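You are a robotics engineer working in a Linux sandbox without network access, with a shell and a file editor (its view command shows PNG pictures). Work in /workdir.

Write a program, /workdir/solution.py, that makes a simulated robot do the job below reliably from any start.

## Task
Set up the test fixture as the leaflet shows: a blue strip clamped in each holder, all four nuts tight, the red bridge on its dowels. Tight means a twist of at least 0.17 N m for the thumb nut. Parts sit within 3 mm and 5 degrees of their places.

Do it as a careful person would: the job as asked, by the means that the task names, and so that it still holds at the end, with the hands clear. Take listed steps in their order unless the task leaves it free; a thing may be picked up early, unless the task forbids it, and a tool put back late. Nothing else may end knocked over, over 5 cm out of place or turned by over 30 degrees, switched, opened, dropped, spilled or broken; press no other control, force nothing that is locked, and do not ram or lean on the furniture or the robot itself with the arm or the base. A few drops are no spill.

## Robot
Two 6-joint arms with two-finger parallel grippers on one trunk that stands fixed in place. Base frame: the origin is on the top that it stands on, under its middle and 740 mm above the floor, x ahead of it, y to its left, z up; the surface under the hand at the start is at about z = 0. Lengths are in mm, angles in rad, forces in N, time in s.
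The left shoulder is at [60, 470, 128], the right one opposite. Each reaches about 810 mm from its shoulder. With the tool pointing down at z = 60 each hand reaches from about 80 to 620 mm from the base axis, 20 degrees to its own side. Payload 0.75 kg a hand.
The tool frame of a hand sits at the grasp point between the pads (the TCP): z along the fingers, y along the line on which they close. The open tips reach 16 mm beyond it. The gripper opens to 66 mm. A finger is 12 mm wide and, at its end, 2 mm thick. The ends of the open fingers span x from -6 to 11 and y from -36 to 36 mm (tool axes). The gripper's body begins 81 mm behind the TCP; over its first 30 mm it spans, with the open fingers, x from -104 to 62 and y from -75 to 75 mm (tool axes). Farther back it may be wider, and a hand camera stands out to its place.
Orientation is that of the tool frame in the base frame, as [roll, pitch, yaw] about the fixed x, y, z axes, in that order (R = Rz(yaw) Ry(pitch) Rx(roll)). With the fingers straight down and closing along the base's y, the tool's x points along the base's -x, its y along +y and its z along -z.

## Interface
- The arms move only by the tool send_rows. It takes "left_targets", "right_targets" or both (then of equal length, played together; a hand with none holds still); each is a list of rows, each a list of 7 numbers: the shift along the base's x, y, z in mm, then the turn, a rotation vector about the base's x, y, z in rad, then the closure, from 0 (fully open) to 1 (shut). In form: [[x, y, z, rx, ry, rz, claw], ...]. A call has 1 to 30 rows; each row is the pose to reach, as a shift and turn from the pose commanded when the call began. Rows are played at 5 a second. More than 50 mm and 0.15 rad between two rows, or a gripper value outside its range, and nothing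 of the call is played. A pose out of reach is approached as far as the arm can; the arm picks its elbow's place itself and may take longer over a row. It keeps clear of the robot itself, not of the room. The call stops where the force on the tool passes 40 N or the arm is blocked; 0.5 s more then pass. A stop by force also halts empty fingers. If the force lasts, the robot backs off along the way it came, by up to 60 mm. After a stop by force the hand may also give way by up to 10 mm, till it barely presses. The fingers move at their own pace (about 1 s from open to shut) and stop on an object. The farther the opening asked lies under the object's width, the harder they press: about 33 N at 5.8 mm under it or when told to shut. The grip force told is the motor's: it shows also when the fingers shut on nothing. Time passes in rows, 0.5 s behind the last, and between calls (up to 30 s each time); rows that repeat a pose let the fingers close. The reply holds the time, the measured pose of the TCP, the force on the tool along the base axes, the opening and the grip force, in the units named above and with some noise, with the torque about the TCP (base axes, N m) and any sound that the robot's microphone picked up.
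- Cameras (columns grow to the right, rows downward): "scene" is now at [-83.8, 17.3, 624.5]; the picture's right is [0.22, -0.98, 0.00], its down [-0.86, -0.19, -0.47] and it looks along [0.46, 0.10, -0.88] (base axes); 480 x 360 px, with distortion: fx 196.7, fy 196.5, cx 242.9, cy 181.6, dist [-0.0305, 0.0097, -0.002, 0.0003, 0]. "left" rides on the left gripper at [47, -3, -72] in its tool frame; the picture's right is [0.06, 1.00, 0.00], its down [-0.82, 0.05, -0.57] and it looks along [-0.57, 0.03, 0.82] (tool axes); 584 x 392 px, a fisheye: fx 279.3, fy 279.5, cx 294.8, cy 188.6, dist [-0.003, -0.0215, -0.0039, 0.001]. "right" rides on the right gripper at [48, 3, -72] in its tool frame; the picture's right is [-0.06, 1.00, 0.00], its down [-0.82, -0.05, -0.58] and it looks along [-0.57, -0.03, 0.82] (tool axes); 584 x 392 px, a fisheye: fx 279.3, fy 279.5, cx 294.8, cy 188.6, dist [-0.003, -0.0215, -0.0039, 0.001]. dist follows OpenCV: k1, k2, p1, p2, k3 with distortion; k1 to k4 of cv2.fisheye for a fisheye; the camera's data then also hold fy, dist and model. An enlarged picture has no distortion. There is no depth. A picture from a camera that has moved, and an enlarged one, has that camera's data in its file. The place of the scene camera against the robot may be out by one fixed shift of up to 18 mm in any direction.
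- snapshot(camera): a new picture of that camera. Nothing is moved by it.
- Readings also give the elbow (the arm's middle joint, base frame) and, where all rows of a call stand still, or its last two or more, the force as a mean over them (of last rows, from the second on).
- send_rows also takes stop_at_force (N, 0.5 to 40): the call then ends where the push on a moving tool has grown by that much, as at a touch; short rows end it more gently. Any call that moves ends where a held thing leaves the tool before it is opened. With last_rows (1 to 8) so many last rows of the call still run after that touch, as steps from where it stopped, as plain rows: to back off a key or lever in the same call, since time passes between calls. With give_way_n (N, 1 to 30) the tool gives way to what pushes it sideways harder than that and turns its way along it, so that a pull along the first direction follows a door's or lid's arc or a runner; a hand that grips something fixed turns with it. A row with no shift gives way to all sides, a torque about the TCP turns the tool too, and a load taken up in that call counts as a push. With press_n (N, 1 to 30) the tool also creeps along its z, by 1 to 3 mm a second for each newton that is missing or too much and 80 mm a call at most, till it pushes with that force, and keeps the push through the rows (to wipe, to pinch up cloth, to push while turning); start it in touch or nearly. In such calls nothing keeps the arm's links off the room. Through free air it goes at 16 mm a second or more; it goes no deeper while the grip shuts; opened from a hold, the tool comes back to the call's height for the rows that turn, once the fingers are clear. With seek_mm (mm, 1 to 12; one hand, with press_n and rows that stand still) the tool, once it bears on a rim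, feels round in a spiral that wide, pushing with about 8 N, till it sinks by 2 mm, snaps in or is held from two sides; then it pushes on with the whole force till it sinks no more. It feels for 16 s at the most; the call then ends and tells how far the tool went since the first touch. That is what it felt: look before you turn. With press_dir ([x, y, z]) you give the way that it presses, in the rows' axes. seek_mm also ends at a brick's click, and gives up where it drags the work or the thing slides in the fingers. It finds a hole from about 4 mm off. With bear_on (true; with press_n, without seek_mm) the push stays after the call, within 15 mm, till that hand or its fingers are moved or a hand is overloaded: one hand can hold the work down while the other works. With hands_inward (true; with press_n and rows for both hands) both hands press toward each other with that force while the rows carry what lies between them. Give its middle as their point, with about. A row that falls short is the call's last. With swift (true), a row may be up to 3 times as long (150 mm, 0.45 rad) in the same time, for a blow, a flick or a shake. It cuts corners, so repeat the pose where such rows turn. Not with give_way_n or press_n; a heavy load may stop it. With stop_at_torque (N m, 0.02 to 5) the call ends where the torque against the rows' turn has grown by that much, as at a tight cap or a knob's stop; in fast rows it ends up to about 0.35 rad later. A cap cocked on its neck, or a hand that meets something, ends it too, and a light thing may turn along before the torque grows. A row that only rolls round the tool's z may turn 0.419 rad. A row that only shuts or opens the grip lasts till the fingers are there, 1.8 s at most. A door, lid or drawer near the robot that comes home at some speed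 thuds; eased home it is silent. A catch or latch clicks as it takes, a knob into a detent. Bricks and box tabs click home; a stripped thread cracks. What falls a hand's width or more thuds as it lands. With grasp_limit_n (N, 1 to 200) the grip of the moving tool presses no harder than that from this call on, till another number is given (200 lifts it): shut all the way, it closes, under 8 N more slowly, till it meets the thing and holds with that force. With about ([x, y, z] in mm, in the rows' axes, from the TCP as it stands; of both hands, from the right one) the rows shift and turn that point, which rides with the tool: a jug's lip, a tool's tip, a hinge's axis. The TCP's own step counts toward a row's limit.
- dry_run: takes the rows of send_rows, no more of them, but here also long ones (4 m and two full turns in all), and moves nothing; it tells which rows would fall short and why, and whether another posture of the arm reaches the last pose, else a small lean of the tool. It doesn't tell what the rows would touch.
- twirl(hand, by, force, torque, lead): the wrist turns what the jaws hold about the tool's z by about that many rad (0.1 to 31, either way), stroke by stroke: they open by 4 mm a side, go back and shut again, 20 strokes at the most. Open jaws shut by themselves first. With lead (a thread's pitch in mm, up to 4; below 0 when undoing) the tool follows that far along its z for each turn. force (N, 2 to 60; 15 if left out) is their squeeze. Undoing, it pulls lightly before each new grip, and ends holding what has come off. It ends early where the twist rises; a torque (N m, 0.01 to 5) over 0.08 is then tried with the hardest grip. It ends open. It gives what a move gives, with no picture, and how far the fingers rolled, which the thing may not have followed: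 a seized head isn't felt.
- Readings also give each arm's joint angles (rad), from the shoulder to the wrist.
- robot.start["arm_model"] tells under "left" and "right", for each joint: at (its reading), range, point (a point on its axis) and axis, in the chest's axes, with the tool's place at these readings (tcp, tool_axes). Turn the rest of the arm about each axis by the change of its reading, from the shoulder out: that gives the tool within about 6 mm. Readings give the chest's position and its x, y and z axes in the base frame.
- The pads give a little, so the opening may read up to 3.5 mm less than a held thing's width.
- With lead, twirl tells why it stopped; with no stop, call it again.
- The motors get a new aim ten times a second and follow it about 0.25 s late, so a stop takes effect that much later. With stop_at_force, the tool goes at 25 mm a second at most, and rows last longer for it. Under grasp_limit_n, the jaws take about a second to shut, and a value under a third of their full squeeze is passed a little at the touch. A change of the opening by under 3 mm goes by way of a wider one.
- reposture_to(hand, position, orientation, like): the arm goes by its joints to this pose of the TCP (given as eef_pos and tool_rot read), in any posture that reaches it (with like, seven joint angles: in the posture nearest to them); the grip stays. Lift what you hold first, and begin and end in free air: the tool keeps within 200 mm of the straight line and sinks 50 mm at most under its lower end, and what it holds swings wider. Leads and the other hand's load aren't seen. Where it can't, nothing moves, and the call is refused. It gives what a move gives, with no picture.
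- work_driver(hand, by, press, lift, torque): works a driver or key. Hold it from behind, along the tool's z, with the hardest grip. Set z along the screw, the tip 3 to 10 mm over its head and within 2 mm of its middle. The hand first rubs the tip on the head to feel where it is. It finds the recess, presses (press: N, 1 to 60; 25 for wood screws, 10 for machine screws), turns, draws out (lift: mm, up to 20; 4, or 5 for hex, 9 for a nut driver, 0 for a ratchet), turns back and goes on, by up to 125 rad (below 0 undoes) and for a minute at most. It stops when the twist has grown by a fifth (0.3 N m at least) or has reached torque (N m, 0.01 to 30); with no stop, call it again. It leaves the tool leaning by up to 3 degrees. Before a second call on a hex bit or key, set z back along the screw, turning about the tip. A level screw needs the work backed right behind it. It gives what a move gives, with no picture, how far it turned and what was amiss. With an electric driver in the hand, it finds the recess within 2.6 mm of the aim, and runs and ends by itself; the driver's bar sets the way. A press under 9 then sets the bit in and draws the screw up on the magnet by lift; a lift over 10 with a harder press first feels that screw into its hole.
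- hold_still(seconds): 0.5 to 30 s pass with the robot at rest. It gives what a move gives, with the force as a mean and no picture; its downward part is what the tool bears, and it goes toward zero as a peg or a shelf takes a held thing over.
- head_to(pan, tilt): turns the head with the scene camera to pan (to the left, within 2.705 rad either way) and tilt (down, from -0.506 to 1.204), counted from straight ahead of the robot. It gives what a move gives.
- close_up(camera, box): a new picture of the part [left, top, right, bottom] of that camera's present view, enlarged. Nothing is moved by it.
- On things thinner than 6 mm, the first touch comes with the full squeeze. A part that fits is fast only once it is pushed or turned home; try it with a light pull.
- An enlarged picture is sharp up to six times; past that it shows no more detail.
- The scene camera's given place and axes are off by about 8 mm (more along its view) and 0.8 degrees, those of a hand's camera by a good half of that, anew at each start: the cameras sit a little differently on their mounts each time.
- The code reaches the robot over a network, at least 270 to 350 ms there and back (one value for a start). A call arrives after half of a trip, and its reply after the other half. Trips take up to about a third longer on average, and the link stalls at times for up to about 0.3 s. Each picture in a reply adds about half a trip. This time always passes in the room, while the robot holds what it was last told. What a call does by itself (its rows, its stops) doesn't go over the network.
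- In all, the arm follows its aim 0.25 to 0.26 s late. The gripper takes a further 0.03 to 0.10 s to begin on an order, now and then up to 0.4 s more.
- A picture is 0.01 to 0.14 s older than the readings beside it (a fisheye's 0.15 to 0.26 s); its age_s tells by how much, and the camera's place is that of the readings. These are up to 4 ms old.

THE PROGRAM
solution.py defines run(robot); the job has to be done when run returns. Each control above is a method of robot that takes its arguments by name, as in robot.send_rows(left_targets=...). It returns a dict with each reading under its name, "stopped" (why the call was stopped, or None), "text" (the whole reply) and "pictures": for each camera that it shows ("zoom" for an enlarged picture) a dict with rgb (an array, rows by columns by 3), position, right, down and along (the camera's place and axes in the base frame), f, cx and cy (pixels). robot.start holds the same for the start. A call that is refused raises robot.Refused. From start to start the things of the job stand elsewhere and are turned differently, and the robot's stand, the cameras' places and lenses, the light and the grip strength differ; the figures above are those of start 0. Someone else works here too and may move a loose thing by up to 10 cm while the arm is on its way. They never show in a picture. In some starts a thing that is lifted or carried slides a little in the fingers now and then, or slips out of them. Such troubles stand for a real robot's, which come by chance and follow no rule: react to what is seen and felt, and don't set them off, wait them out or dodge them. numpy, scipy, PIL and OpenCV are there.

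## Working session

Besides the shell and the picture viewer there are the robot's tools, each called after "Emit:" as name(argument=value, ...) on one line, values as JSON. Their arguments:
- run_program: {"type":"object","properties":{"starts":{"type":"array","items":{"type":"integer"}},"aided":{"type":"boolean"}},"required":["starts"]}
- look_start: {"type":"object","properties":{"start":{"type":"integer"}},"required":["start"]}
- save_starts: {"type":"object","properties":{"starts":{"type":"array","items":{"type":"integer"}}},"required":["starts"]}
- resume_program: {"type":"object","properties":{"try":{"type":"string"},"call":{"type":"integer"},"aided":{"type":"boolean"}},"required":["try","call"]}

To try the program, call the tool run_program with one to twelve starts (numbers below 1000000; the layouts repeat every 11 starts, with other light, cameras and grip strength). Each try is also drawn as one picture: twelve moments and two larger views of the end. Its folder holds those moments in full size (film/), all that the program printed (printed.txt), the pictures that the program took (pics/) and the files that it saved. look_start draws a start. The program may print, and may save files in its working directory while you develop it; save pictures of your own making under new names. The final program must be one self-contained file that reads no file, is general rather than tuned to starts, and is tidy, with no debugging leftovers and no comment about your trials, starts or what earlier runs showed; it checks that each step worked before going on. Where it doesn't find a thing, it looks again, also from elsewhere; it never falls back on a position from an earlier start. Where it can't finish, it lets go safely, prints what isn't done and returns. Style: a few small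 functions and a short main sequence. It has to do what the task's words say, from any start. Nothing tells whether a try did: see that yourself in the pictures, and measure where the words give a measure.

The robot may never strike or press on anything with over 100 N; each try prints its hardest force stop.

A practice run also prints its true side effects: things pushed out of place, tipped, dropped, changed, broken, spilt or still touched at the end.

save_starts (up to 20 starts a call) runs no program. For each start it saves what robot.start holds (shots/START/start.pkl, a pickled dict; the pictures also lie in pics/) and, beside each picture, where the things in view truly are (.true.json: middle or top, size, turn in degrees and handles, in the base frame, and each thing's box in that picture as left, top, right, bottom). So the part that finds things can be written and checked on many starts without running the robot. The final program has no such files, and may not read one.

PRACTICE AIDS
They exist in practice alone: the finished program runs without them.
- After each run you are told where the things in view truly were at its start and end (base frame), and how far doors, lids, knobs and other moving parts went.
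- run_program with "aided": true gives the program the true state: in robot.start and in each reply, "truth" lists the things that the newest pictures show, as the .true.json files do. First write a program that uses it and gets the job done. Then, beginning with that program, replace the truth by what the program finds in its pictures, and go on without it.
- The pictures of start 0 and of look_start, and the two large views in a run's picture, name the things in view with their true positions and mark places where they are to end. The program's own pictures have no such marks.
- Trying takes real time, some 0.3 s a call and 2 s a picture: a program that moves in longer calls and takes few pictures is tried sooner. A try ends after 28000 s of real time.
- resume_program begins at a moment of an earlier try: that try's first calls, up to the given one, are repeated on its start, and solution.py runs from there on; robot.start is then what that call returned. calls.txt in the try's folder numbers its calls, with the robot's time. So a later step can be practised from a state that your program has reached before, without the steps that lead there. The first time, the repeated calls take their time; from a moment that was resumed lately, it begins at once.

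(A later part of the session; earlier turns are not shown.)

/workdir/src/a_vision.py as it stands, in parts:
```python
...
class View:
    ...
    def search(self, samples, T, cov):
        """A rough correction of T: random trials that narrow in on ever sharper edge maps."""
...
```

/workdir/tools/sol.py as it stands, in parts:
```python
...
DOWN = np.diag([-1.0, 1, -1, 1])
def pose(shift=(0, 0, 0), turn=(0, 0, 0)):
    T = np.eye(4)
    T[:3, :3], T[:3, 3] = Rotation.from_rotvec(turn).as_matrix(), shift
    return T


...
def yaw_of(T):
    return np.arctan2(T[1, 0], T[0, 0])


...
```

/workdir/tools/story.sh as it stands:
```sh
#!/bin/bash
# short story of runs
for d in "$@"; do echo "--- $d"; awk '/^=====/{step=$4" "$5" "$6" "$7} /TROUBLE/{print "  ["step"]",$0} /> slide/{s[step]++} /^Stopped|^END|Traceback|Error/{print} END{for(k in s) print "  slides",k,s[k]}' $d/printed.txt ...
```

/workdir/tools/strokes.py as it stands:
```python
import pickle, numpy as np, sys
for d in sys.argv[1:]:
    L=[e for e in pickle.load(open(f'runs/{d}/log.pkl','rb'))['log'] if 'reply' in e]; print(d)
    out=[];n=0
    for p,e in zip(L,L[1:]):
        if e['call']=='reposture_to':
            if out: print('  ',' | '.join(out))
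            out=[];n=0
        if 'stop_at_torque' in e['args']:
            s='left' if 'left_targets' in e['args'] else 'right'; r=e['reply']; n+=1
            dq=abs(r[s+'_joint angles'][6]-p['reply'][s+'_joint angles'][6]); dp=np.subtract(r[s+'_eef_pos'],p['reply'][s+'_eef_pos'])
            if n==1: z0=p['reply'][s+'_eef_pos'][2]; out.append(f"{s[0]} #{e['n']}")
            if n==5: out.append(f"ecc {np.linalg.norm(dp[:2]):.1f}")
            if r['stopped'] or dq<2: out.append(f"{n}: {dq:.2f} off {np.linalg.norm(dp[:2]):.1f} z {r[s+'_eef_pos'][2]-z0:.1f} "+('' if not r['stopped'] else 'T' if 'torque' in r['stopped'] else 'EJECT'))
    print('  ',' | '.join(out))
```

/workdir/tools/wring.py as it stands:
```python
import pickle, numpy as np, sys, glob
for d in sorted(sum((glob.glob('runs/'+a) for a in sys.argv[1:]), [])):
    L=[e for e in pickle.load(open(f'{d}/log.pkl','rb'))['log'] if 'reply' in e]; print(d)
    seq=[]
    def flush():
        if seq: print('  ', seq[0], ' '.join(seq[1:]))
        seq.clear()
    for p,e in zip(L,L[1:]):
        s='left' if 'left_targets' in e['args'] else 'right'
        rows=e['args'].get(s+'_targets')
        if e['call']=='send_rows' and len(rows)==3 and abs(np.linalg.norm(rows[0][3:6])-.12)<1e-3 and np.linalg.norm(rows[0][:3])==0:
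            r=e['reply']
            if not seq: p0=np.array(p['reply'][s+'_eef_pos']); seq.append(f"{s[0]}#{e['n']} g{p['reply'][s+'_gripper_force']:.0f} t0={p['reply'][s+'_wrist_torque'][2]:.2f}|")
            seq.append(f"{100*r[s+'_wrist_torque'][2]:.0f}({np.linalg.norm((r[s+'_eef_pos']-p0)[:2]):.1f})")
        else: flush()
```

Emit:
run_program(starts=[44,45,46,47,48,49,50,51,52,53,54,56])

```text
start 44: the program ran to its end; ended at 1504 s after 812 calls; force stops 0; side effects: none; picture: runs/016_start44/film.png
truly, at the start (base frame, mm): strip holder middle [24.0, 239.0, 11.0], turned -65.0 degrees; test strip middle [177.0, 303.0, 21.0], turned -97.0 degrees; clamp disc middle [80.0, -131.0, 9.0], turned -92.0 degrees; clamp disc middle [79.0, -191.0, 9.0], turned -92.0 degrees; strip holder middle [-8.0, 336.0, 11.0], turned -93.0 degrees; test strip middle [171.0, 253.0, 21.0], turned -97.0 degrees; clamp disc middle [77.0, -251.0, 9.0], turned -92.0 degrees; clamp disc middle [76.0, -311.0, 9.0], turned -92.0 degrees; shadow bridge middle [213.0, -145.0, 23.0], turned -105.0 degrees; thumb nut middle [15.0, -129.0, 12.0], turned -92.0 degrees; thumb nut middle [13.0, -189.0, 12.0], turned -92.0 degrees; thumb nut middle [11.0, -249.0, 12.0], turned -92.0 degrees; thumb nut middle [10.0, -309.0, 12.0], turned -92.0 degrees; strip rest middle [174.0, 278.0, 10.0], turned -97.0 degrees; strip carton middle [540.0, 560.0, 23.0], turned -83.0 degrees; clamp tray middle [46.0, -220.0, 5.0], turned -92.0 degrees
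truly, at the end (base frame, mm): strip holder middle [130.0, -8.0, 55.0], turned -89.0 degrees; test strip middle [131.0, 101.0, 40.0], turned -90.0 degrees; clamp disc middle [180.0, 102.0, 46.0], turned -98.0 degrees; clamp disc middle [80.0, 101.0, 46.0], turned -86.0 degrees; strip holder middle [130.0, 101.0, 33.0], turned -90.0 degrees; test strip middle [130.0, -8.0, 62.0], turned -89.0 degrees; clamp disc middle [181.0, -8.0, 68.0], turned -95.0 degrees; clamp disc middle [80.0, -8.0, 68.0], turned -83.0 degrees; shadow bridge middle [130.0, 102.0, 37.0], turned -90.0 degrees; thumb nut middle [180.0, 102.0, 58.0], turned -139.0 degrees; thumb nut middle [80.0, 102.0, 58.0], turned -137.0 degrees; thumb nut middle [180.0, -8.0, 80.0], turned -149.0 degrees; thumb nut middle [80.0, -8.0, 80.0], turned -141.0 degrees; strip rest middle [174.0, 278.0, 10.0], turned -97.0 degrees; clamp tray middle [48.0, -220.0, 5.0], turned -92.0 degrees; strip carton middle [540.0, 560.0, 23.0], turned -83.0 degrees

start 45: the program ran to its end; ended at 1428 s after 787 calls; force stops 0; side effects: none; picture: runs/016_start45/film.png
truly, at the start (base frame, mm): strip holder middle [200.0, -183.0, 11.0], turned 82.0 degrees; test strip middle [63.0, -218.0, 21.0], turned 84.0 degrees; clamp disc middle [192.0, 196.0, 9.0], turned 94.0 degrees; clamp disc middle [188.0, 255.0, 9.0], turned 94.0 degrees; strip holder middle [255.0, -273.0, 11.0], turned 74.0 degrees; test strip middle [68.0, -168.0, 21.0], turned 84.0 degrees; clamp disc middle [184.0, 315.0, 9.0], turned 94.0 degrees; clamp disc middle [180.0, 375.0, 9.0], turned 94.0 degrees; shadow bridge middle [17.0, 239.0, 23.0], turned 123.0 degrees; thumb nut middle [258.0, 200.0, 12.0], turned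 94.0 degrees; thumb nut middle [254.0, 260.0, 12.0], turned 94.0 degrees; thumb nut middle [250.0, 320.0, 12.0], turned 94.0 degrees; thumb nut middle [246.0, 379.0, 12.0], turned 94.0 degrees; clamp tray middle [218.0, 287.0, 5.0], turned 94.0 degrees
truly, at the end (base frame, mm): strip holder middle [120.0, 58.0, 55.0], turned 90.0 degrees; test strip middle [121.0, -51.0, 40.0], turned 90.0 degrees; clamp disc middle [70.0, -52.0, 46.0], turned 103.0 degrees; clamp disc middle [170.0, -51.0, 46.0], turned 74.0 degrees; strip holder middle [121.0, -52.0, 33.0], turned 90.0 degrees; test strip middle [120.0, 59.0, 62.0], turned 90.0 degrees; clamp disc middle [70.0, 58.0, 68.0], turned 61.0 degrees; clamp disc middle [170.0, 59.0, 68.0], turned 56.0 degrees; shadow bridge middle [120.0, -52.0, 37.0], turned 90.0 degrees; thumb nut middle [70.0, -52.0, 58.0], turned 25.0 degrees; thumb nut middle [170.0, -52.0, 58.0], turned 29.0 degrees; thumb nut middle [70.0, 58.0, 80.0], turned 16.0 degrees; thumb nut middle [170.0, 58.0, 80.0], turned 19.0 degrees; clamp tray middle [218.0, 287.0, 5.0], turned 94.0 degrees; strip rest middle [66.0, -193.0, 10.0], turned 84.0 degrees

start 46: the program ran to its end; ended at 1627 s after 848 calls; force stops 0; side effects: none; picture: runs/016_start46/film.png
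truly, at the start (base frame, mm): strip holder middle [178.0, -186.0, 11.0], turned 89.0 degrees; test strip middle [30.0, -234.0, 21.0], turned 113.0 degrees; clamp disc middle [186.0, 206.0, 9.0], turned 84.0 degrees; clamp disc middle [192.0, 265.0, 9.0], turned 84.0 degrees; strip holder middle [261.0, -269.0, 11.0], turned 86.0 degrees; test strip middle [10.0, -188.0, 21.0], turned 113.0 degrees; clamp disc middle [198.0, 325.0, 9.0], turned 84.0 degrees; clamp disc middle [205.0, 385.0, 9.0], turned 84.0 degrees; shadow bridge middle [-36.0, 119.0, 23.0], turned 71.0 degrees; thumb nut middle [251.0, 199.0, 12.0], turned 84.0 degrees; thumb nut middle [258.0, 258.0, 12.0], turned 84.0 degrees; thumb nut middle [264.0, 318.0, 12.0], turned 84.0 degrees; thumb nut middle [270.0, 378.0, 12.0], turned 84.0 degrees; clamp tray middle [227.0, 292.0, 5.0], turned 84.0 degrees
truly, at the end (base frame, mm): strip holder middle [121.0, 58.0, 55.0], turned 90.0 degrees; test strip middle [121.0, -53.0, 40.0], turned 90.0 degrees; clamp disc middle [70.0, -52.0, 46.0], turned 58.0 degrees; clamp disc middle [170.0, -52.0, 46.0], turned 60.0 degrees; strip holder middle [121.0, -52.0, 33.0], turned 90.0 degrees; test strip middle [120.0, 58.0, 62.0], turned 90.0 degrees; clamp disc middle [70.0, 59.0, 68.0], turned 40.0 degrees; clamp disc middle [170.0, 59.0, 68.0], turned 36.0 degrees; shadow bridge middle [120.0, -52.0, 37.0], turned 90.0 degrees; thumb nut middle [70.0, -52.0, 58.0], turned 19.0 degrees; thumb nut middle [170.0, -52.0, 58.0], turned 10.0 degrees; thumb nut middle [70.0, 58.0, 80.0], turned -7.0 degrees; thumb nut middle [170.0, 58.0, 80.0], turned 8.0 degrees; clamp tray middle [227.0, 292.0, 5.0], turned 84.0 degrees; strip rest middle [20.0, -211.0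, 10.0], turned 113.0 degrees

start 47: the program ran to its end; ended at 1713 s after 927 calls; force stops 0; side effects: none; picture: runs/016_start47/film.png
truly, at the start (base frame, mm): strip holder middle [10.0, 230.0, 11.0], turned -69.0 degrees; test strip middle [232.0, 276.0, 21.0], turned -115.0 degrees; clamp disc middle [68.0, -143.0, 9.0], turned -72.0 degrees; clamp disc middle [86.0, -200.0, 9.0], turned -72.0 degrees; strip holder middle [18.0, 319.0, 11.0], turned -74.0 degrees; test strip middle [211.0, 230.0, 21.0], turned -115.0 degrees; clamp disc middle [104.0, -257.0, 9.0], turned -72.0 degrees; clamp disc middle [123.0, -314.0, 9.0], turned -72.0 degrees; shadow bridge middle [256.0, -154.0, 23.0], turned -77.0 degrees; thumb nut middle [5.0, -163.0, 12.0], turned -72.0 degrees; thumb nut middle [23.0, -220.0, 12.0], turned -72.0 degrees; thumb nut middle [42.0, -277.0, 12.0], turned -72.0 degrees; thumb nut middle [60.0, -334.0, 12.0], turned -72.0 degrees; strip carton middle [540.0, 560.0, 23.0], turned -83.0 degrees; strip rest middle [221.0, 253.0, 10.0], turned -115.0 degrees; clamp tray middle [65.0, -238.0, 5.0], turned -72.0 degrees
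truly, at the end (base frame, mm): strip holder middle [130.0, -9.0, 55.0], turned -90.0 degrees; test strip middle [131.0, 101.0, 40.0], turned -90.0 degrees; clamp disc middle [180.0, 101.0, 46.0], turned -83.0 degrees; clamp disc middle [80.0, 101.0, 46.0], turned -69.0 degrees; strip holder middle [130.0, 101.0, 33.0], turned -90.0 degrees; test strip middle [129.0, -9.0, 62.0], turned -90.0 degrees; clamp disc middle [180.0, -7.0, 68.0], turned 81.0 degrees; clamp disc middle [80.0, -9.0, 68.0], turned -48.0 degrees; shadow bridge middle [130.0, 102.0, 37.0], turned -90.0 degrees; thumb nut middle [180.0, 102.0, 58.0], turned -124.0 degrees; thumb nut middle [80.0, 102.0, 58.0], turned -116.0 degrees; thumb nut middle [180.0, -8.0, 80.0], turned -109.0 degrees; thumb nut middle [80.0, -8.0, 80.0], turned -109.0 degrees; strip rest middle [221.0, 253.0, 10.0], turned -115.0 degrees; clamp tray middle [65.0, -238.0, 5.0], turned -72.0 degrees; leaflet middle [434.0, 93.0, 133.0], turned -94.0 degrees

start 48: the program ran to its end; ended at 1576 s after 882 calls; force stops 0; side effects: none; picture: runs/016_start48/film.png
truly, at the start (base frame, mm): strip holder middle [46.0, 222.0, 11.0], turned -80.0 degrees; test strip middle [233.0, 303.0, 21.0], turned -91.0 degrees; clamp disc middle [113.0, -145.0, 9.0], turned -95.0 degrees; clamp disc middle [108.0, -205.0, 9.0], turned -95.0 degrees; strip holder middle [73.0, 308.0, 11.0], turned -92.0 degrees; test strip middle [232.0, 253.0, 21.0], turned -91.0 degrees; clamp disc middle [103.0, -265.0, 9.0], turned -95.0 degrees; clamp disc middle [99.0, -324.0, 9.0], turned -95.0 degrees; shadow bridge middle [262.0, -155.0, 23.0], turned -95.0 degrees; thumb nut middle [47.0, -140.0, 12.0],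 turned -95.0 degrees; thumb nut middle [42.0, -199.0, 12.0], turned -95.0 degrees; thumb nut middle [38.0, -259.0, 12.0], turned -95.0 degrees; thumb nut middle [33.0, -319.0, 12.0], turned -95.0 degrees; strip carton middle [540.0, 560.0, 23.0], turned -83.0 degrees; strip rest middle [233.0, 278.0, 10.0], turned -91.0 degrees; gear carton middle [540.0, 820.0, 35.0], turned -97.0 degrees
truly, at the end (base frame, mm): strip holder middle [129.0, -8.0, 55.0], turned -90.0 degrees; test strip middle [129.0, 103.0, 40.0], turned -90.0 degrees; clamp disc middle [180.0, 103.0, 46.0], turned -92.0 degrees; clamp disc middle [80.0, 103.0, 46.0], turned -86.0 degrees; strip holder middle [129.0, 103.0, 33.0], turned -90.0 degrees; test strip middle [129.0, -8.0, 62.0], turned -90.0 degrees; clamp disc middle [179.0, -8.0, 68.0], turned -97.0 degrees; clamp disc middle [80.0, -9.0, 68.0], turned -81.0 degrees; shadow bridge middle [130.0, 102.0, 37.0], turned -90.0 degrees; thumb nut middle [180.0, 102.0, 58.0], turned -137.0 degrees; thumb nut middle [80.0, 102.0, 58.0], turned -135.0 degrees; thumb nut middle [180.0, -8.0, 80.0], turned -146.0 degrees; thumb nut middle [80.0, -8.0, 80.0], turned -154.0 degrees; strip rest middle [233.0, 278.0, 10.0], turned -90.0 degrees; clamp tray middle [74.0, -232.0, 5.0], turned -95.0 degrees; strip carton middle [540.0, 560.0, 23.0], turned -83.0 degrees

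start 49: the program ran to its end; ended at 1657 s after 938 calls; force stops 0; side effects: none; picture: runs/016_start49/film.png
truly, at the start (base frame, mm): strip holder middle [76.0, 223.0, 11.0], turned -59.0 degrees; test strip middle [270.0, 318.0, 21.0], turned -112.0 degrees; clamp disc middle [115.0, -139.0, 9.0], turned -96.0 degrees; clamp disc middle [109.0, -199.0, 9.0], turned -96.0 degrees; strip holder middle [71.0, 344.0, 11.0], turned -77.0 degrees; test strip middle [251.0, 272.0, 21.0], turned -112.0 degrees; clamp disc middle [103.0, -258.0, 9.0], turned -96.0 degrees; clamp disc middle [97.0, -318.0, 9.0], turned -96.0 degrees; shadow bridge middle [194.0, -219.0, 23.0], turned -92.0 degrees; thumb nut middle [50.0, -132.0, 12.0], turned -96.0 degrees; thumb nut middle [44.0, -192.0, 12.0], turned -96.0 degrees; thumb nut middle [38.0, -252.0, 12.0], turned -96.0 degrees; thumb nut middle [32.0, -312.0, 12.0], turned -96.0 degrees; strip rest middle [260.0, 295.0, 10.0], turned -112.0 degrees; strip carton middle [540.0, 560.0, 23.0], turned -83.0 degrees
truly, at the end (base frame, mm): strip holder middle [130.0, -7.0, 55.0], turned -90.0 degrees; test strip middle [130.0, 103.0, 40.0], turned -90.0 degrees; clamp disc middle [180.0, 102.0, 46.0], turned -95.0 degrees; clamp disc middle [80.0, 103.0, 46.0], turned -84.0 degrees; strip holder middle [131.0, 103.0, 33.0], turned -90.0 degrees; test strip middle [130.0, -7.0, 62.0], turned -90.0 degrees; clamp disc middle [181.0, -8.0, 68.0], turned -94.0 degrees; clamp disc middle [80.0, -8.0, 68.0], turned -80.0 degrees; shadow bridge middle [130.0, 102.0, 37.0], turned -90.0 degrees; thumb nut middle [180.0, 102.0, 58.0], turned -142.0 degrees; thumb nut middle [80.0, 102.0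, 58.0], turned -135.0 degrees; thumb nut middle [180.0, -8.0, 80.0], turned -172.0 degrees; thumb nut middle [80.0, -8.0, 80.0], turned -144.0 degrees; strip rest middle [260.0, 295.0, 10.0], turned -112.0 degrees; clamp tray middle [75.0, -225.0, 5.0], turned -96.0 degrees; strip carton middle [540.0, 560.0, 23.0], turned -83.0 degrees

start 50: the program ran to its end; ended at 1562 s after 873 calls; force stops 0; side effects: none; picture: runs/016_start50/film.png
truly, at the start (base frame, mm): strip holder middle [-6.0, 250.0, 11.0], turned -98.0 degrees; test strip middle [212.0, 339.0, 21.0], turned -102.0 degrees; clamp disc middle [81.0, -144.0, 9.0], turned -93.0 degrees; clamp disc middle [77.0, -204.0, 9.0], turned -93.0 degrees; strip holder middle [36.0, 353.0, 11.0], turned -82.0 degrees; test strip middle [202.0, 290.0, 21.0], turned -102.0 degrees; clamp disc middle [74.0, -263.0, 9.0], turned -93.0 degrees; clamp disc middle [71.0, -323.0, 9.0], turned -93.0 degrees; shadow bridge middle [197.0, -170.0, 23.0], turned -61.0 degrees; thumb nut middle [15.0, -140.0, 12.0], turned -93.0 degrees; thumb nut middle [11.0, -200.0, 12.0], turned -93.0 degrees; thumb nut middle [8.0, -260.0, 12.0], turned -93.0 degrees; thumb nut middle [5.0, -320.0, 12.0], turned -93.0 degrees; strip carton middle [540.0, 560.0, 23.0], turned -83.0 degrees; strip rest middle [207.0, 315.0, 10.0], turned -102.0 degrees; gear carton middle [540.0, 820.0, 35.0], turned -97.0 degrees
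truly, at the end (base frame, mm): strip holder middle [130.0, -8.0, 55.0], turned -90.0 degrees; test strip middle [130.0, 101.0, 40.0], turned -90.0 degrees; clamp disc middle [180.0, 103.0, 46.0], turned -101.0 degrees; clamp disc middle [80.0, 101.0, 46.0], turned -91.0 degrees; strip holder middle [130.0, 102.0, 33.0], turned -90.0 degrees; test strip middle [130.0, -8.0, 62.0], turned -90.0 degrees; clamp disc middle [180.0, -9.0, 68.0], turned -98.0 degrees; clamp disc middle [80.0, -9.0, 68.0], turned -91.0 degrees; shadow bridge middle [130.0, 102.0, 37.0], turned -90.0 degrees; thumb nut middle [180.0, 102.0, 58.0], turned -144.0 degrees; thumb nut middle [80.0, 102.0, 58.0], turned -140.0 degrees; thumb nut middle [180.0, -8.0, 80.0], turned -174.0 degrees; thumb nut middle [80.0, -8.0, 80.0], turned -152.0 degrees; strip rest middle [207.0, 315.0, 10.0], turned -102.0 degrees; clamp tray middle [44.0, -232.0, 5.0], turned -93.0 degrees; strip carton middle [540.0, 560.0, 23.0], turned -83.0 degrees

start 51: the program ran to its end; ended at 1597 s after 853 calls; force stops 0; side effects: none; picture: runs/016_start51/film.png
truly, at the start (base frame, mm): strip holder middle [68.0, 234.0, 11.0], turned -65.0 degrees; test strip middle [247.0, 287.0, 21.0], turned -85.0 degrees; clamp disc middle [104.0, -129.0, 9.0], turned -97.0 degrees; clamp disc middle [97.0, -188.0, 9.0], turned -97.0 degrees; strip holder middle [75.0, 331.0, 11.0], turned -74.0 degrees; test strip middle [252.0, 237.0, 21.0], turned -85.0 degrees; clamp disc middle [89.0, -248.0, 9.0], turned -97.0 degrees; clamp disc middle [82.0, -307.0, 9.0], turned -97.0 degrees; shadow bridge middle [248.0, -201.0, 23.0], turned -86.0 degrees; thumb nut middle [38.0, -121.0, 12.0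], turned -97.0 degrees; thumb nut middle [31.0, -180.0, 12.0], turned -97.0 degrees; thumb nut middle [24.0, -240.0, 12.0], turned -97.0 degrees; thumb nut middle [17.0, -300.0, 12.0], turned -97.0 degrees; strip rest middle [249.0, 262.0, 10.0], turned -85.0 degrees; strip carton middle [540.0, 560.0, 23.0], turned -83.0 degrees
truly, at the end (base frame, mm): strip holder middle [130.0, -9.0, 55.0], turned -90.0 degrees; test strip middle [130.0, 102.0, 40.0], turned -91.0 degrees; clamp disc middle [180.0, 101.0, 46.0], turned -101.0 degrees; clamp disc middle [80.0, 101.0, 46.0], turned -91.0 degrees; strip holder middle [130.0, 102.0, 33.0], turned -90.0 degrees; test strip middle [129.0, -8.0, 62.0], turned -90.0 degrees; clamp disc middle [181.0, -7.0, 68.0], turned 85.0 degrees; clamp disc middle [80.0, -9.0, 68.0], turned -90.0 degrees; shadow bridge middle [130.0, 102.0, 37.0], turned -90.0 degrees; thumb nut middle [180.0, 102.0, 58.0], turned -143.0 degrees; thumb nut middle [80.0, 102.0, 58.0], turned -138.0 degrees; thumb nut middle [180.0, -8.0, 80.0], turned -154.0 degrees; thumb nut middle [80.0, -8.0, 80.0], turned -153.0 degrees; strip rest middle [249.0, 262.0, 10.0], turned -85.0 degrees; clamp tray middle [61.0, -214.0, 5.0], turned -97.0 degrees; strip carton middle [540.0, 560.0, 23.0], turned -83.0 degrees

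start 52: the program ran to its end; ended at 1591 s after 815 calls; force stops 0; side effects: none; picture: runs/016_start52/film.png
truly, at the start (base frame, mm): strip holder middle [205.0, -198.0, 11.0], turned 75.0 degrees; test strip middle [-13.0, -260.0, 21.0], turned 104.0 degrees; clamp disc middle [184.0, 193.0, 9.0], turned 83.0 degrees; clamp disc middle [191.0, 253.0, 9.0], turned 83.0 degrees; strip holder middle [223.0, -300.0, 11.0], turned 68.0 degrees; test strip middle [-25.0, -212.0, 21.0], turned 104.0 degrees; clamp disc middle [199.0, 312.0, 9.0], turned 83.0 degrees; clamp disc middle [206.0, 372.0, 9.0], turned 83.0 degrees; shadow bridge middle [-27.0, 116.0, 23.0], turned 106.0 degrees; thumb nut middle [249.0, 185.0, 12.0], turned 83.0 degrees; thumb nut middle [257.0, 244.0, 12.0], turned 83.0 degrees; thumb nut middle [264.0, 304.0, 12.0], turned 83.0 degrees; thumb nut middle [272.0, 364.0, 12.0], turned 83.0 degrees; clamp tray middle [227.0, 278.0, 5.0], turned 83.0 degrees
truly, at the end (base frame, mm): strip holder middle [120.0, 58.0, 55.0], turned 90.0 degrees; test strip middle [120.0, -53.0, 40.0], turned 90.0 degrees; clamp disc middle [70.0, -52.0, 46.0], turned 60.0 degrees; clamp disc middle [170.0, -52.0, 46.0], turned 63.0 degrees; strip holder middle [120.0, -52.0, 33.0], turned 90.0 degrees; test strip middle [121.0, 57.0, 62.0], turned 90.0 degrees; clamp disc middle [70.0, 59.0, 68.0], turned 44.0 degrees; clamp disc middle [170.0, 58.0, 68.0], turned 41.0 degrees; shadow bridge middle [120.0, -52.0, 37.0], turned 90.0 degrees; thumb nut middle [70.0, -52.0, 58.0], turned 15.0 degrees; thumb nut middle [170.0, -52.0, 58.0], turned 19.0 degrees; thumb nut middle [70.0, 58.0, 80.0], turned 5.0 degrees; thumb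 nut middle [170.0, 58.0, 80.0], turned 0.0 degrees; clamp tray middle [227.0, 278.0, 5.0], turned 83.0 degrees; strip rest middle [-19.0, -236.0, 10.0], turned 104.0 degrees

start 53: the program ran to its end; ended at 1739 s after 1056 calls; force stops 0; side effects: none; picture: runs/016_start53/film.png
truly, at the start (base frame, mm): strip holder middle [15.0, 227.0, 11.0], turned -105.0 degrees; test strip middle [174.0, 298.0, 21.0], turned -97.0 degrees; clamp disc middle [78.0, -170.0, 9.0], turned -97.0 degrees; clamp disc middle [71.0, -230.0, 9.0], turned -97.0 degrees; strip holder middle [9.0, 316.0, 11.0], turned -93.0 degrees; test strip middle [168.0, 248.0, 21.0], turned -97.0 degrees; clamp disc middle [64.0, -289.0, 9.0], turned -97.0 degrees; clamp disc middle [57.0, -349.0, 9.0], turned -97.0 degrees; shadow bridge middle [167.0, -151.0, 23.0], turned -81.0 degrees; thumb nut middle [13.0, -162.0, 12.0], turned -97.0 degrees; thumb nut middle [6.0, -222.0, 12.0], turned -97.0 degrees; thumb nut middle [-1.0, -282.0, 12.0], turned -97.0 degrees; thumb nut middle [-9.0, -341.0, 12.0], turned -97.0 degrees; strip carton middle [540.0, 560.0, 23.0], turned -83.0 degrees; leaflet middle [430.0, 155.0, 133.0], turned -95.0 degrees; strip rest middle [171.0, 273.0, 10.0], turned -97.0 degrees
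truly, at the end (base frame, mm): strip holder middle [131.0, -7.0, 55.0], turned -90.0 degrees; test strip middle [130.0, 103.0, 40.0], turned -90.0 degrees; clamp disc middle [180.0, 102.0, 46.0], turned -106.0 degrees; clamp disc middle [80.0, 102.0, 46.0], turned -98.0 degrees; strip holder middle [131.0, 103.0, 33.0], turned -90.0 degrees; test strip middle [130.0, -8.0, 62.0], turned -90.0 degrees; clamp disc middle [180.0, -8.0, 68.0], turned -112.0 degrees; clamp disc middle [80.0, -8.0, 68.0], turned -173.0 degrees; shadow bridge middle [130.0, 102.0, 37.0], turned -90.0 degrees; thumb nut middle [180.0, 102.0, 58.0], turned -153.0 degrees; thumb nut middle [80.0, -8.0, 80.0], turned -143.0 degrees; thumb nut middle [80.0, 102.0, 58.0], turned -114.0 degrees; thumb nut middle [180.0, -8.0, 80.0], turned -177.0 degrees; strip rest middle [171.0, 273.0, 10.0], turned -97.0 degrees; leaflet middle [430.0, 155.0, 133.0], turned -95.0 degrees; clamp tray middle [35.0, -247.0, 5.0], turned -97.0 degrees

start 54: the program ran to its end; ended at 1631 s after 888 calls; force stops 0; side effects: none; picture: runs/016_start54/film.png
truly, at the start (base frame, mm): strip holder middle [15.0, 249.0, 11.0], turned -102.0 degrees; test strip middle [187.0, 279.0, 21.0], turned -126.0 degrees; clamp disc middle [129.0, -156.0, 9.0], turned -100.0 degrees; clamp disc middle [119.0, -215.0, 9.0], turned -100.0 degrees; strip holder middle [7.0, 337.0, 11.0], turned -75.0 degrees; test strip middle [158.0, 239.0, 21.0], turned -126.0 degrees; clamp disc middle [109.0, -274.0, 9.0], turned -100.0 degrees; clamp disc middle [99.0, -333.0, 9.0], turned -100.0 degrees; shadow bridge middle [276.0, -182.0, 23.0], turned -47.0 degrees; thumb nut middle [64.0, -145.0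, 12.0], turned -100.0 degrees; thumb nut middle [54.0, -204.0, 12.0], turned -100.0 degrees; thumb nut middle [44.0, -263.0, 12.0], turned -100.0 degrees; thumb nut middle [34.0, -322.0, 12.0], turned -100.0 degrees; strip carton middle [540.0, 560.0, 23.0], turned -83.0 degrees; leaflet middle [403.0, 166.0, 133.0], turned -103.0 degrees; strip rest middle [172.0, 259.0, 10.0], turned -126.0 degrees
truly, at the end (base frame, mm): strip holder middle [131.0, -9.0, 55.0], turned -90.0 degrees; test strip middle [130.0, 102.0, 40.0], turned -90.0 degrees; clamp disc middle [180.0, 101.0, 46.0], turned -99.0 degrees; clamp disc middle [80.0, 101.0, 46.0], turned -89.0 degrees; strip holder middle [131.0, 101.0, 33.0], turned -90.0 degrees; test strip middle [131.0, -9.0, 62.0], turned -90.0 degrees; clamp disc middle [180.0, -9.0, 68.0], turned -101.0 degrees; clamp disc middle [80.0, -9.0, 68.0], turned -87.0 degrees; shadow bridge middle [130.0, 102.0, 37.0], turned 90.0 degrees; thumb nut middle [180.0, 102.0, 58.0], turned -146.0 degrees; thumb nut middle [80.0, 102.0, 58.0], turned -139.0 degrees; thumb nut middle [180.0, -8.0, 80.0], turned -153.0 degrees; thumb nut middle [80.0, -8.0, 80.0], turned -141.0 degrees; strip rest middle [172.0, 259.0, 10.0], turned -126.0 degrees; leaflet middle [403.0, 166.0, 133.0], turned -103.0 degrees; clamp tray middle [82.0, -239.0, 5.0], turned -100.0 degrees

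start 56: the program ran to its end; ended at 1560 s after 829 calls; force stops 0; side effects: none; picture: runs/016_start56/film.png
truly, at the start (base frame, mm): strip holder middle [200.0, -183.0, 11.0], turned 82.0 degrees; test strip middle [63.0, -218.0, 21.0], turned 84.0 degrees; clamp disc middle [192.0, 196.0, 9.0], turned 94.0 degrees; clamp disc middle [188.0, 255.0, 9.0], turned 94.0 degrees; strip holder middle [255.0, -273.0, 11.0], turned 74.0 degrees; test strip middle [68.0, -168.0, 21.0], turned 84.0 degrees; clamp disc middle [184.0, 315.0, 9.0], turned 94.0 degrees; clamp disc middle [180.0, 375.0, 9.0], turned 94.0 degrees; shadow bridge middle [17.0, 239.0, 23.0], turned 123.0 degrees; thumb nut middle [258.0, 200.0, 12.0], turned 94.0 degrees; thumb nut middle [254.0, 260.0, 12.0], turned 94.0 degrees; thumb nut middle [250.0, 320.0, 12.0], turned 94.0 degrees; thumb nut middle [246.0, 379.0, 12.0], turned 94.0 degrees; clamp tray middle [218.0, 287.0, 5.0], turned 94.0 degrees
truly, at the end (base frame, mm): strip holder middle [120.0, 58.0, 55.0], turned 90.0 degrees; test strip middle [120.0, -52.0, 40.0], turned 90.0 degrees; clamp disc middle [70.0, -52.0, 46.0], turned 105.0 degrees; clamp disc middle [170.0, -52.0, 46.0], turned 77.0 degrees; strip holder middle [120.0, -52.0, 33.0], turned 90.0 degrees; test strip middle [121.0, 58.0, 62.0], turned 90.0 degrees; clamp disc middle [71.0, 58.0, 68.0], turned 57.0 degrees; clamp disc middle [170.0, 59.0, 68.0], turned 58.0 degrees; shadow bridge middle [120.0, -52.0, 37.0], turned 90.0 degrees; thumb nut middle [70.0, -52.0, 58.0], turned 25.0 degrees; thumb nut middle [170.0, -52.0, 58.0], turned 31.0 degrees; thumb nut middle [70.0, 58.0, 80.0], turned -1.0 degrees; thumb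 nut middle [170.0, 58.0, 80.0], turned -4.0 degrees; clamp tray middle [218.0, 287.0, 5.0], turned 94.0 degrees; strip rest middle [66.0, -193.0, 10.0], turned 84.0 degrees
```

```bash
cd /workdir; tools/story.sh runs/016_* | cut -c1-130; python3 tools/wring.py '016_*' | sed 's/([0-9.]*)//g'
```

```text
--- runs/016_start44
  [install strip holder ] TROUBLE #100 the strip holder cannot be taken as it lies
END 812 calls 100.245522089 s cpu
--- runs/016_start45
  [install clamp disc ] TROUBLE #264 the clamp disc is not where it was
  [install thumb nut ] TROUBLE #362 the thumb nut is not where it was
END 787 calls 101.99720042 s cpu
--- runs/016_start46
  [install thumb nut ] TROUBLE #358 the thumb nut is not where it was
END 848 calls 101.036587434 s cpu
--- runs/016_start47
  [install strip holder ] TROUBLE #98 the strip holder cannot be taken as it lies
  [install strip holder ] TROUBLE #116 stopped in row 9 (left hand): the held thing left the tool; the commanded pose is now the m
  [install strip  ] TROUBLE #235 the strip does not sit in its place
END 927 calls 117.27713762 s cpu
--- runs/016_start48
  [install strip holder ] TROUBLE #18 the strip holder is not where it was
  [install strip holder ] TROUBLE #113 the strip holder cannot be taken as it lies
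END 882 calls 112.505061338 s cpu
--- runs/016_start49
  [install strip holder ] TROUBLE #101 the strip holder cannot be taken as it lies
  [install strip holder ] TROUBLE #145 the strip holder cannot be taken as it lies
  [install strip holder ] TROUBLE #156 the strip holder is not where it was
  [install thumb nut ] TROUBLE #453 the thumb nut is not where it was
END 938 calls 118.342185119 s cpu
--- runs/016_start50
  [install strip holder ] TROUBLE #106 the strip holder cannot be taken as it lies
  [install bridge  ] TROUBLE #832 stopped in row 12 (right hand): the held thing left the tool; the commanded pose is now the meas
  [install bridge  ] TROUBLE #835 the bridge does not sit in its place
END 873 calls 106.840120731 s cpu
--- runs/016_start51
  [install strip holder ] TROUBLE #107 the strip holder cannot be taken as it lies
END 853 calls 103.164778931 s cpu
--- runs/016_start52
  [install thumb nut ] TROUBLE #360 the thumb nut is not where it was
END 815 calls 99.880548305 s cpu
--- runs/016_start53
  [install strip holder ] TROUBLE #94 the strip holder cannot be taken as it lies
  [install clamp disc ] TROUBLE #403 the hand does not get there
  [install clamp disc ] TROUBLE #495 the clamp disc is out of reach
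  [install clamp disc ] TROUBLE #525 the fingers do not get round the clamp disc
END 1056 calls 113.269644376 s cpu
--- runs/016_start54
  [install strip holder ] TROUBLE #99 the strip holder cannot be taken as it lies
END 888 calls 105.903978771 s cpu
--- runs/016_start56
  [install clamp disc ] TROUBLE #310 stopped in row 9 (left hand): the held thing left the tool; the commanded pose is now the mea
  [install thumb nut ] TROUBLE #378 the thumb nut is not where it was
END 829 calls 98.801733072 s cpu
runs/016_start44
   l#579 g33 t0=-0.05| 8 26 34 42
   l#638 g34 t0=0.06| 21 10 31 44
   r#701 g33 t0=-0.02| 13 18 26 31 41 28 20 13 34 41
   r#767 g33 t0=-0.01| 24 28 35 38
runs/016_start45
   r#553 g33 t0=0.02| 27 34 25 16 28 39 35
   r#617 g34 t0=0.02| 32 20 16 17 41 34
   l#682 g33 t0=0.03| 15 32 33 38
   l#740 g32 t0=-0.08| 9 14 27 24 23
runs/016_start46
   r#550 g24 t0=-0.04| 7 25 17 13 9 22 23 8 11 11 26 29 19 8 18 28
   r#626 g24 t0=-0.02| 17 8 26 30 25 7 21 31 27 19 7 26 33 23 16 11
   l#700 g24 t0=-0.04| 13 33 28 21 10 16 18 25
   l#763 g24 t0=0.01| 25 21 4 25 24
runs/016_start47
   l#674 g33 t0=-0.06| 28 40 26 15 9 33 34 24 9 29 43
   l#741 g33 t0=-0.01| 37 28 21 15 35 40
   r#803 g33 t0=-0.03| 6 11 3 11 4 7 6 2 2 13 13 10 21 31 12 16
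   r#875 g33 t0=-0.01| 9 23 38 45
runs/016_start48
   l#613 g29 t0=-0.01| 21 18 20 41 42
   l#675 g29 t0=-0.01| 8 26 35 36 33 17 30 37
   r#740 g29 t0=0.06| 15 9 23 33 37
   r#806 g29 t0=0.04| 17 21 22 26 26 44 38
runs/016_start49
   l#650 g28 t0=-0.03| 30 28 12 29 38 35
   l#712 g28 t0=-0.01| 13 28 30 39 28 18 30 44
   r#781 g28 t0=-0.16| 17 18 16 23 26 30 31 28 47
   r#847 g28 t0=-0.02| 21 18 17 38 30 23 11 33 31 27 24 22 41 35
runs/016_start50
   l#587 g23 t0=-0.11| 15 11 6 23 25 14 10 16 30 21 19 1 33 22 31 18
   l#659 g24 t0=-0.01| 27 16 5 26 27 20 13 23 32 32
   r#728 g24 t0=0.02| 14 17 12 22 17 22 32 41 39
   r#797 g24 t0=-0.01| 15 16 11 34 27 21 15 22 32 23 15 12 27 30 36
runs/016_start51
   l#587 g28 t0=0.01| 27 19 16 25 38 33
   l#652 g28 t0=0.02| 26 22 12 27 35 27
   r#715 g28 t0=-0.02| 25 17 14 26 33 24 16 11 24 39 26 18 11 32 34 27
   r#797 g28 t0=0.02| 18 24 27 35 27 19 10 18 41 23 18 13 28 33 42
runs/016_start52
   r#547 g33 t0=-0.02| 25 34 37 20 15 17 40 46
   r#611 g32 t0=-0.02| 28 38 24 20 7 22 34 21 15 9 30 31 17 9 28 37
   l#685 g32 t0=0.01| 17 3 13 32 38 24 17 5 32 42
   l#752 g33 t0=-0.03| 20 3 24 30 32 36 24 20 12 37 30 20 7 30 29 32
runs/016_start53
   l#825 g34 t0=0.00| 15 40 38
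   l#885 g33 t0=0.00| 9 25 24 39 49
   r#946 g33 t0=0.01| 18 18 31 38 43
   r#1006 g34 t0=0.05| 20 18 32 41
runs/016_start54
   l#587 g24 t0=0.06| 34 19 17 12 35 35 25 11 31 39 46
   l#660 g24 t0=-0.01| 18 14 21 30 30 24 11 27 29
   r#728 g24 t0=0.02| 37 30 17 17 27 30 25 17 18 35 26 19 10 25 25 21
   r#805 g24 t0=0.05| 15 5 20 29 21 15 16 34 29 17 16 25 23 24 24 15
runs/016_start56
   r#567 g24 t0=-0.06| 30 26 21 16 22 32 27 18 12 31 28 22 15 27 41 21
   r#641 g24 t0=0.02| 12 17 24 35 35 29 21 13 31 28 25 21 22 37 26 22
   l#713 g25 t0=-0.03| 32 27 19 13 17 36 27 9
   l#777 g24 t0=-0.03| 19 34 27 13 8 19 34
```

```bash
cd /workdir; cat > tools/nutyaw.py <<'EOF'
"""hand's yaw change between picking up a nut and letting it go on a stud"""
import pickle, numpy as np, sys
sys.path.insert(0,'tools')
from sol import *
def turns(d):
    D=pickle.load(open(f'runs/{d}/log.pkl','rb')); out={}; prev={'left':0,'right':0}; pickyaw={}
    L=[e for e in D['log'] if e['call']=='send_rows']
    for p,e in zip(L,L[1:]):
        s='left' if 'left_targets' in e['args'] else 'right'; claw=e['args'][s+'_targets'][-1][6]
        def yaw(r): return np.degrees(yaw_of(pose((0,0,0),Rotation.from_euler('xyz',r[s+'_tool_rot']).as_rotvec())@DOWN))
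        if claw==1 and prev[s]<1: pickyaw[s]=(yaw(e['reply']),np.array(e['reply'][s+'_eef_pos']),e['reply'][s+'_finger_gap'])
        if claw<1 and prev[s]==1:
            y0,p0,g=pickyaw[s]; p1=np.array(p['reply'][s+'_eef_pos'])
            if 21.5<g<24.6 and np.linalg.norm(p1-p0)>50 and p0[2]<34: out[tuple(p1[:2].round())]=((yaw(p['reply'])-y0+180)%360-180,p0[:2].round())
        prev[s]=claw
    return out
N=[(180,102),(80,102),(180,-8),(80,-8)]; F=[(70,-52),(170,-52),(70,58),(170,58)]
def show(d,y0,places,ends):
    t=turns(d); res=[]
    for pl,e in zip(places,ends):
        k=min(t,key=lambda k:np.hypot(k[0]-pl[0],k[1]-pl[1])); res.append(round((y0+t[k][0]-e+180)%360-180))
    print(d,res)
if __name__=='__main__':
    for line in sys.stdin:
        d,y0,lay,*ends=line.split(); show(d,float(y0),N if lay=='N' else F,[float(e) for e in ends])
EOF
python3 tools/nutyaw.py <<'EOF'
016_start44 -92 N -139 -137 -149 -141
016_start45 94 F 25 29 16 19
016_start46 84 F 19 10 -7 8
016_start47 -72 N -124 -116 -109 -109
016_start48 -95 N -137 -135 -146 -154
016_start49 -96 N -142 -135 -172 -144
016_start50 -93 N -144 -140 -174 -152
016_start51 -97 N -143 -138 -154 -153
016_start52 83 F 15 19 5 0
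016_start53 -97 N -153 -114 -177 -143
016_start54 -100 N -146 -139 -153 -141
016_start56 94 F 25 31 -1 -4
EOF
python3 tools/strokes.py 016_start47 016_start53 016_start45 | cut -c1-150
```

```text
016_start44 [29, 36, 33, 33]
016_start45 [32, 32, 26, 24]
016_start46 [30, 41, 37, 23]
016_start47 [31, 34, 18, 36]
016_start48 [30, 36, 32, 49]
016_start49 [35, 36, 59, 39]
016_start50 [33, 36, 54, 38]
016_start51 [30, 32, 33, 39]
016_start52 [35, 34, 28, 34]
016_start53 [35, 31, 37, 31]
016_start54 [36, 37, 36, 31]
016_start56 [33, 31, 43, 46]
016_start47
   l #631 | ecc 5.6 | 15: 1.49 off 3.2 z -6.5 T
   l #699 | ecc 1.5 | 15: 1.52 off 2.6 z -8.1 T
   r #763 | ecc 5.0 | 14: 1.66 off 4.1 z -9.1 T
   r #835 | ecc 3.7 | 15: 0.66 off 0.1 z -8.7 T
   
016_start53
   l #783 | ecc 1.5 | 15: 1.10 off 1.6 z -6.8 T
   l #843 | ecc 4.8 | 15: 1.21 off 4.4 z -7.7 T
   r #906 | ecc 3.0 | 15: 0.76 off 0.9 z -7.8 T
   r #965 | ecc 0.7 | 15: 0.74 off 0.5 z -9.9 T
   
016_start45
   r #511 | ecc 0.6 | 15: 0.90 off 0.4 z -6.6 T
   r #574 | ecc 1.0 | 15: 0.90 off 0.8 z -9.0 T
   l #639 | ecc 3.8 | 15: 1.19 off 2.6 z -9.6 T
   l #700 | ecc 3.0 | 15: 1.28 off 4.2 z -8.8 T
   
```

```bash
cd /workdir; cat > tools/nutyaw.py <<'EOF'
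"""angle by which each nut ended beyond the yaw at which it was put on its stud"""
import re, numpy as np, sys
pat=re.compile(r'#(\d+) t\d+ (\w+) ([lr]) \[.*?\] -> \[(.*?)\] \[(.*?)\] F \[.*?\] (\S+) gap (\S+)')
def parse(d):
    step=None; out={}; tq={}
    for line in open(f'runs/{d}/printed.txt'):
        if line.startswith('====='): step=line; last=None; pick=None
        m=pat.search(line)
        if not m or not step: continue
        pos=np.array(m[4].split(),float); yaw=float(m[5].split()[2]); gap=float(m[7])
        if 'install thumb nut' in step:
            if m[2]=='grip' and 20<gap<26: pick=yaw
            if m[2]=='grip' and gap>30 and pick is not None and last: out[tuple(last[0][:2].round())]=(pick,last[1]); pick=None
        if m[2]=='wring':
            if last[2]!='wring': key=tuple(pos[:2].round()); tq[key]=[]
            tq[key].append(float(m[6]))
        last=(pos,yaw,m[2])
    return out,tq
N=[(180,102),(80,102),(180,-8),(80,-8)]; F=[(70,-52),(170,-52),(70,58),(170,58)]
wrap=lambda a,p=360:(a+p/2)%p-p/2
for line in sys.stdin:
    d,y0,lay,*ends=line.split(); y0=float(y0); t,tq=parse(d); res=[]
    for pl,e in zip(N if lay=='N' else F,map(float,ends)):
        near=lambda D:min(D,key=lambda k:np.hypot(k[0]-pl[0],k[1]-pl[1]))
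        pick,rel=t[near(t)]; snap=wrap(pick-y0,30); q=np.array(tq[near(tq)])
        res.append(f"{wrap(y0+rel-pick-e):3.0f} snap{snap:4.0f} ={wrap(y0+snap+rel-pick-e):3.0f} T{np.convolve(q,[.5,.5]).max():.2f}")
    print(d,' | '.join(res))
EOF
cat > tmp/y016.txt <<'EOF'
016_start44 -92 N -139 -137 -149 -141
016_start45 94 F 25 29 16 19
016_start46 84 F 19 10 -7 8
016_start47 -72 N -124 -116 -109 -109
016_start48 -95 N -137 -135 -146 -154
016_start49 -96 N -142 -135 -172 -144
016_start50 -93 N -144 -140 -174 -152
016_start51 -97 N -143 -138 -154 -153
016_start52 83 F 15 19 5 0
016_start53 -97 N -153 -114 -177 -143
016_start54 -100 N -146 -139 -153 -141
016_start56 94 F 25 31 -1 -4
EOF
python3 tools/nutyaw.py < tmp/y016.txt
```

```text
016_start44  29 snap   7 = 36 T0.38 |  36 snap   8 = 44 T0.38 |  33 snap  11 = 44 T0.38 |  33 snap  14 = 47 T0.36
016_start45  33 snap   4 = 37 T0.37 |  33 snap  10 = 44 T0.38 |  27 snap -11 = 16 T0.35 |  25 snap   2 = 27 T0.26
016_start46  30 snap  13 = 44 T0.28 |  42 snap  -9 = 33 T0.30 |  37 snap   2 = 39 T0.31 |  24 snap -15 =  9 T0.24
016_start47  31 snap  -9 = 22 T0.36 |  34 snap -11 = 24 T0.38 |  18 snap -14 =  4 T0.26 |  36 snap  10 = 46 T0.42
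016_start48  28 snap   7 = 35 T0.41 |  34 snap   9 = 43 T0.35 |  31 snap  11 = 42 T0.35 |  48 snap  14 = 62 T0.41
016_start49  34 snap   5 = 39 T0.36 |  35 snap   6 = 42 T0.37 |  58 snap   8 = 66 T0.38 |  39 snap  11 = 50 T0.38
016_start50  32 snap  10 = 42 T0.28 |  35 snap  12 = 47 T0.32 |  54 snap -15 = 39 T0.40 |  38 snap  -8 = 29 T0.33
016_start51  31 snap  10 = 41 T0.35 |  33 snap  12 = 46 T0.31 |  34 snap -15 = 19 T0.33 |  40 snap -10 = 30 T0.38
016_start52  36 snap  10 = 45 T0.43 |  35 snap -13 = 22 T0.33 |  29 snap  -3 = 25 T0.37 |  35 snap   9 = 44 T0.34
016_start53  35 snap -12 = 22 T0.39 |  31 snap  -7 = 24 T0.44 |  36 snap   8 = 44 T0.41 |  31 snap -13 = 18 T0.36
016_start54  35 snap   9 = 44 T0.43 |  36 snap  11 = 47 T0.30 |  34 snap  14 = 49 T0.33 |  29 snap -10 = 19 T0.32
016_start56  34 snap   0 = 34 T0.34 |  32 snap   7 = 39 T0.35 |  44 snap -14 = 30 T0.32 |  48 snap  -0 = 47 T0.31
```

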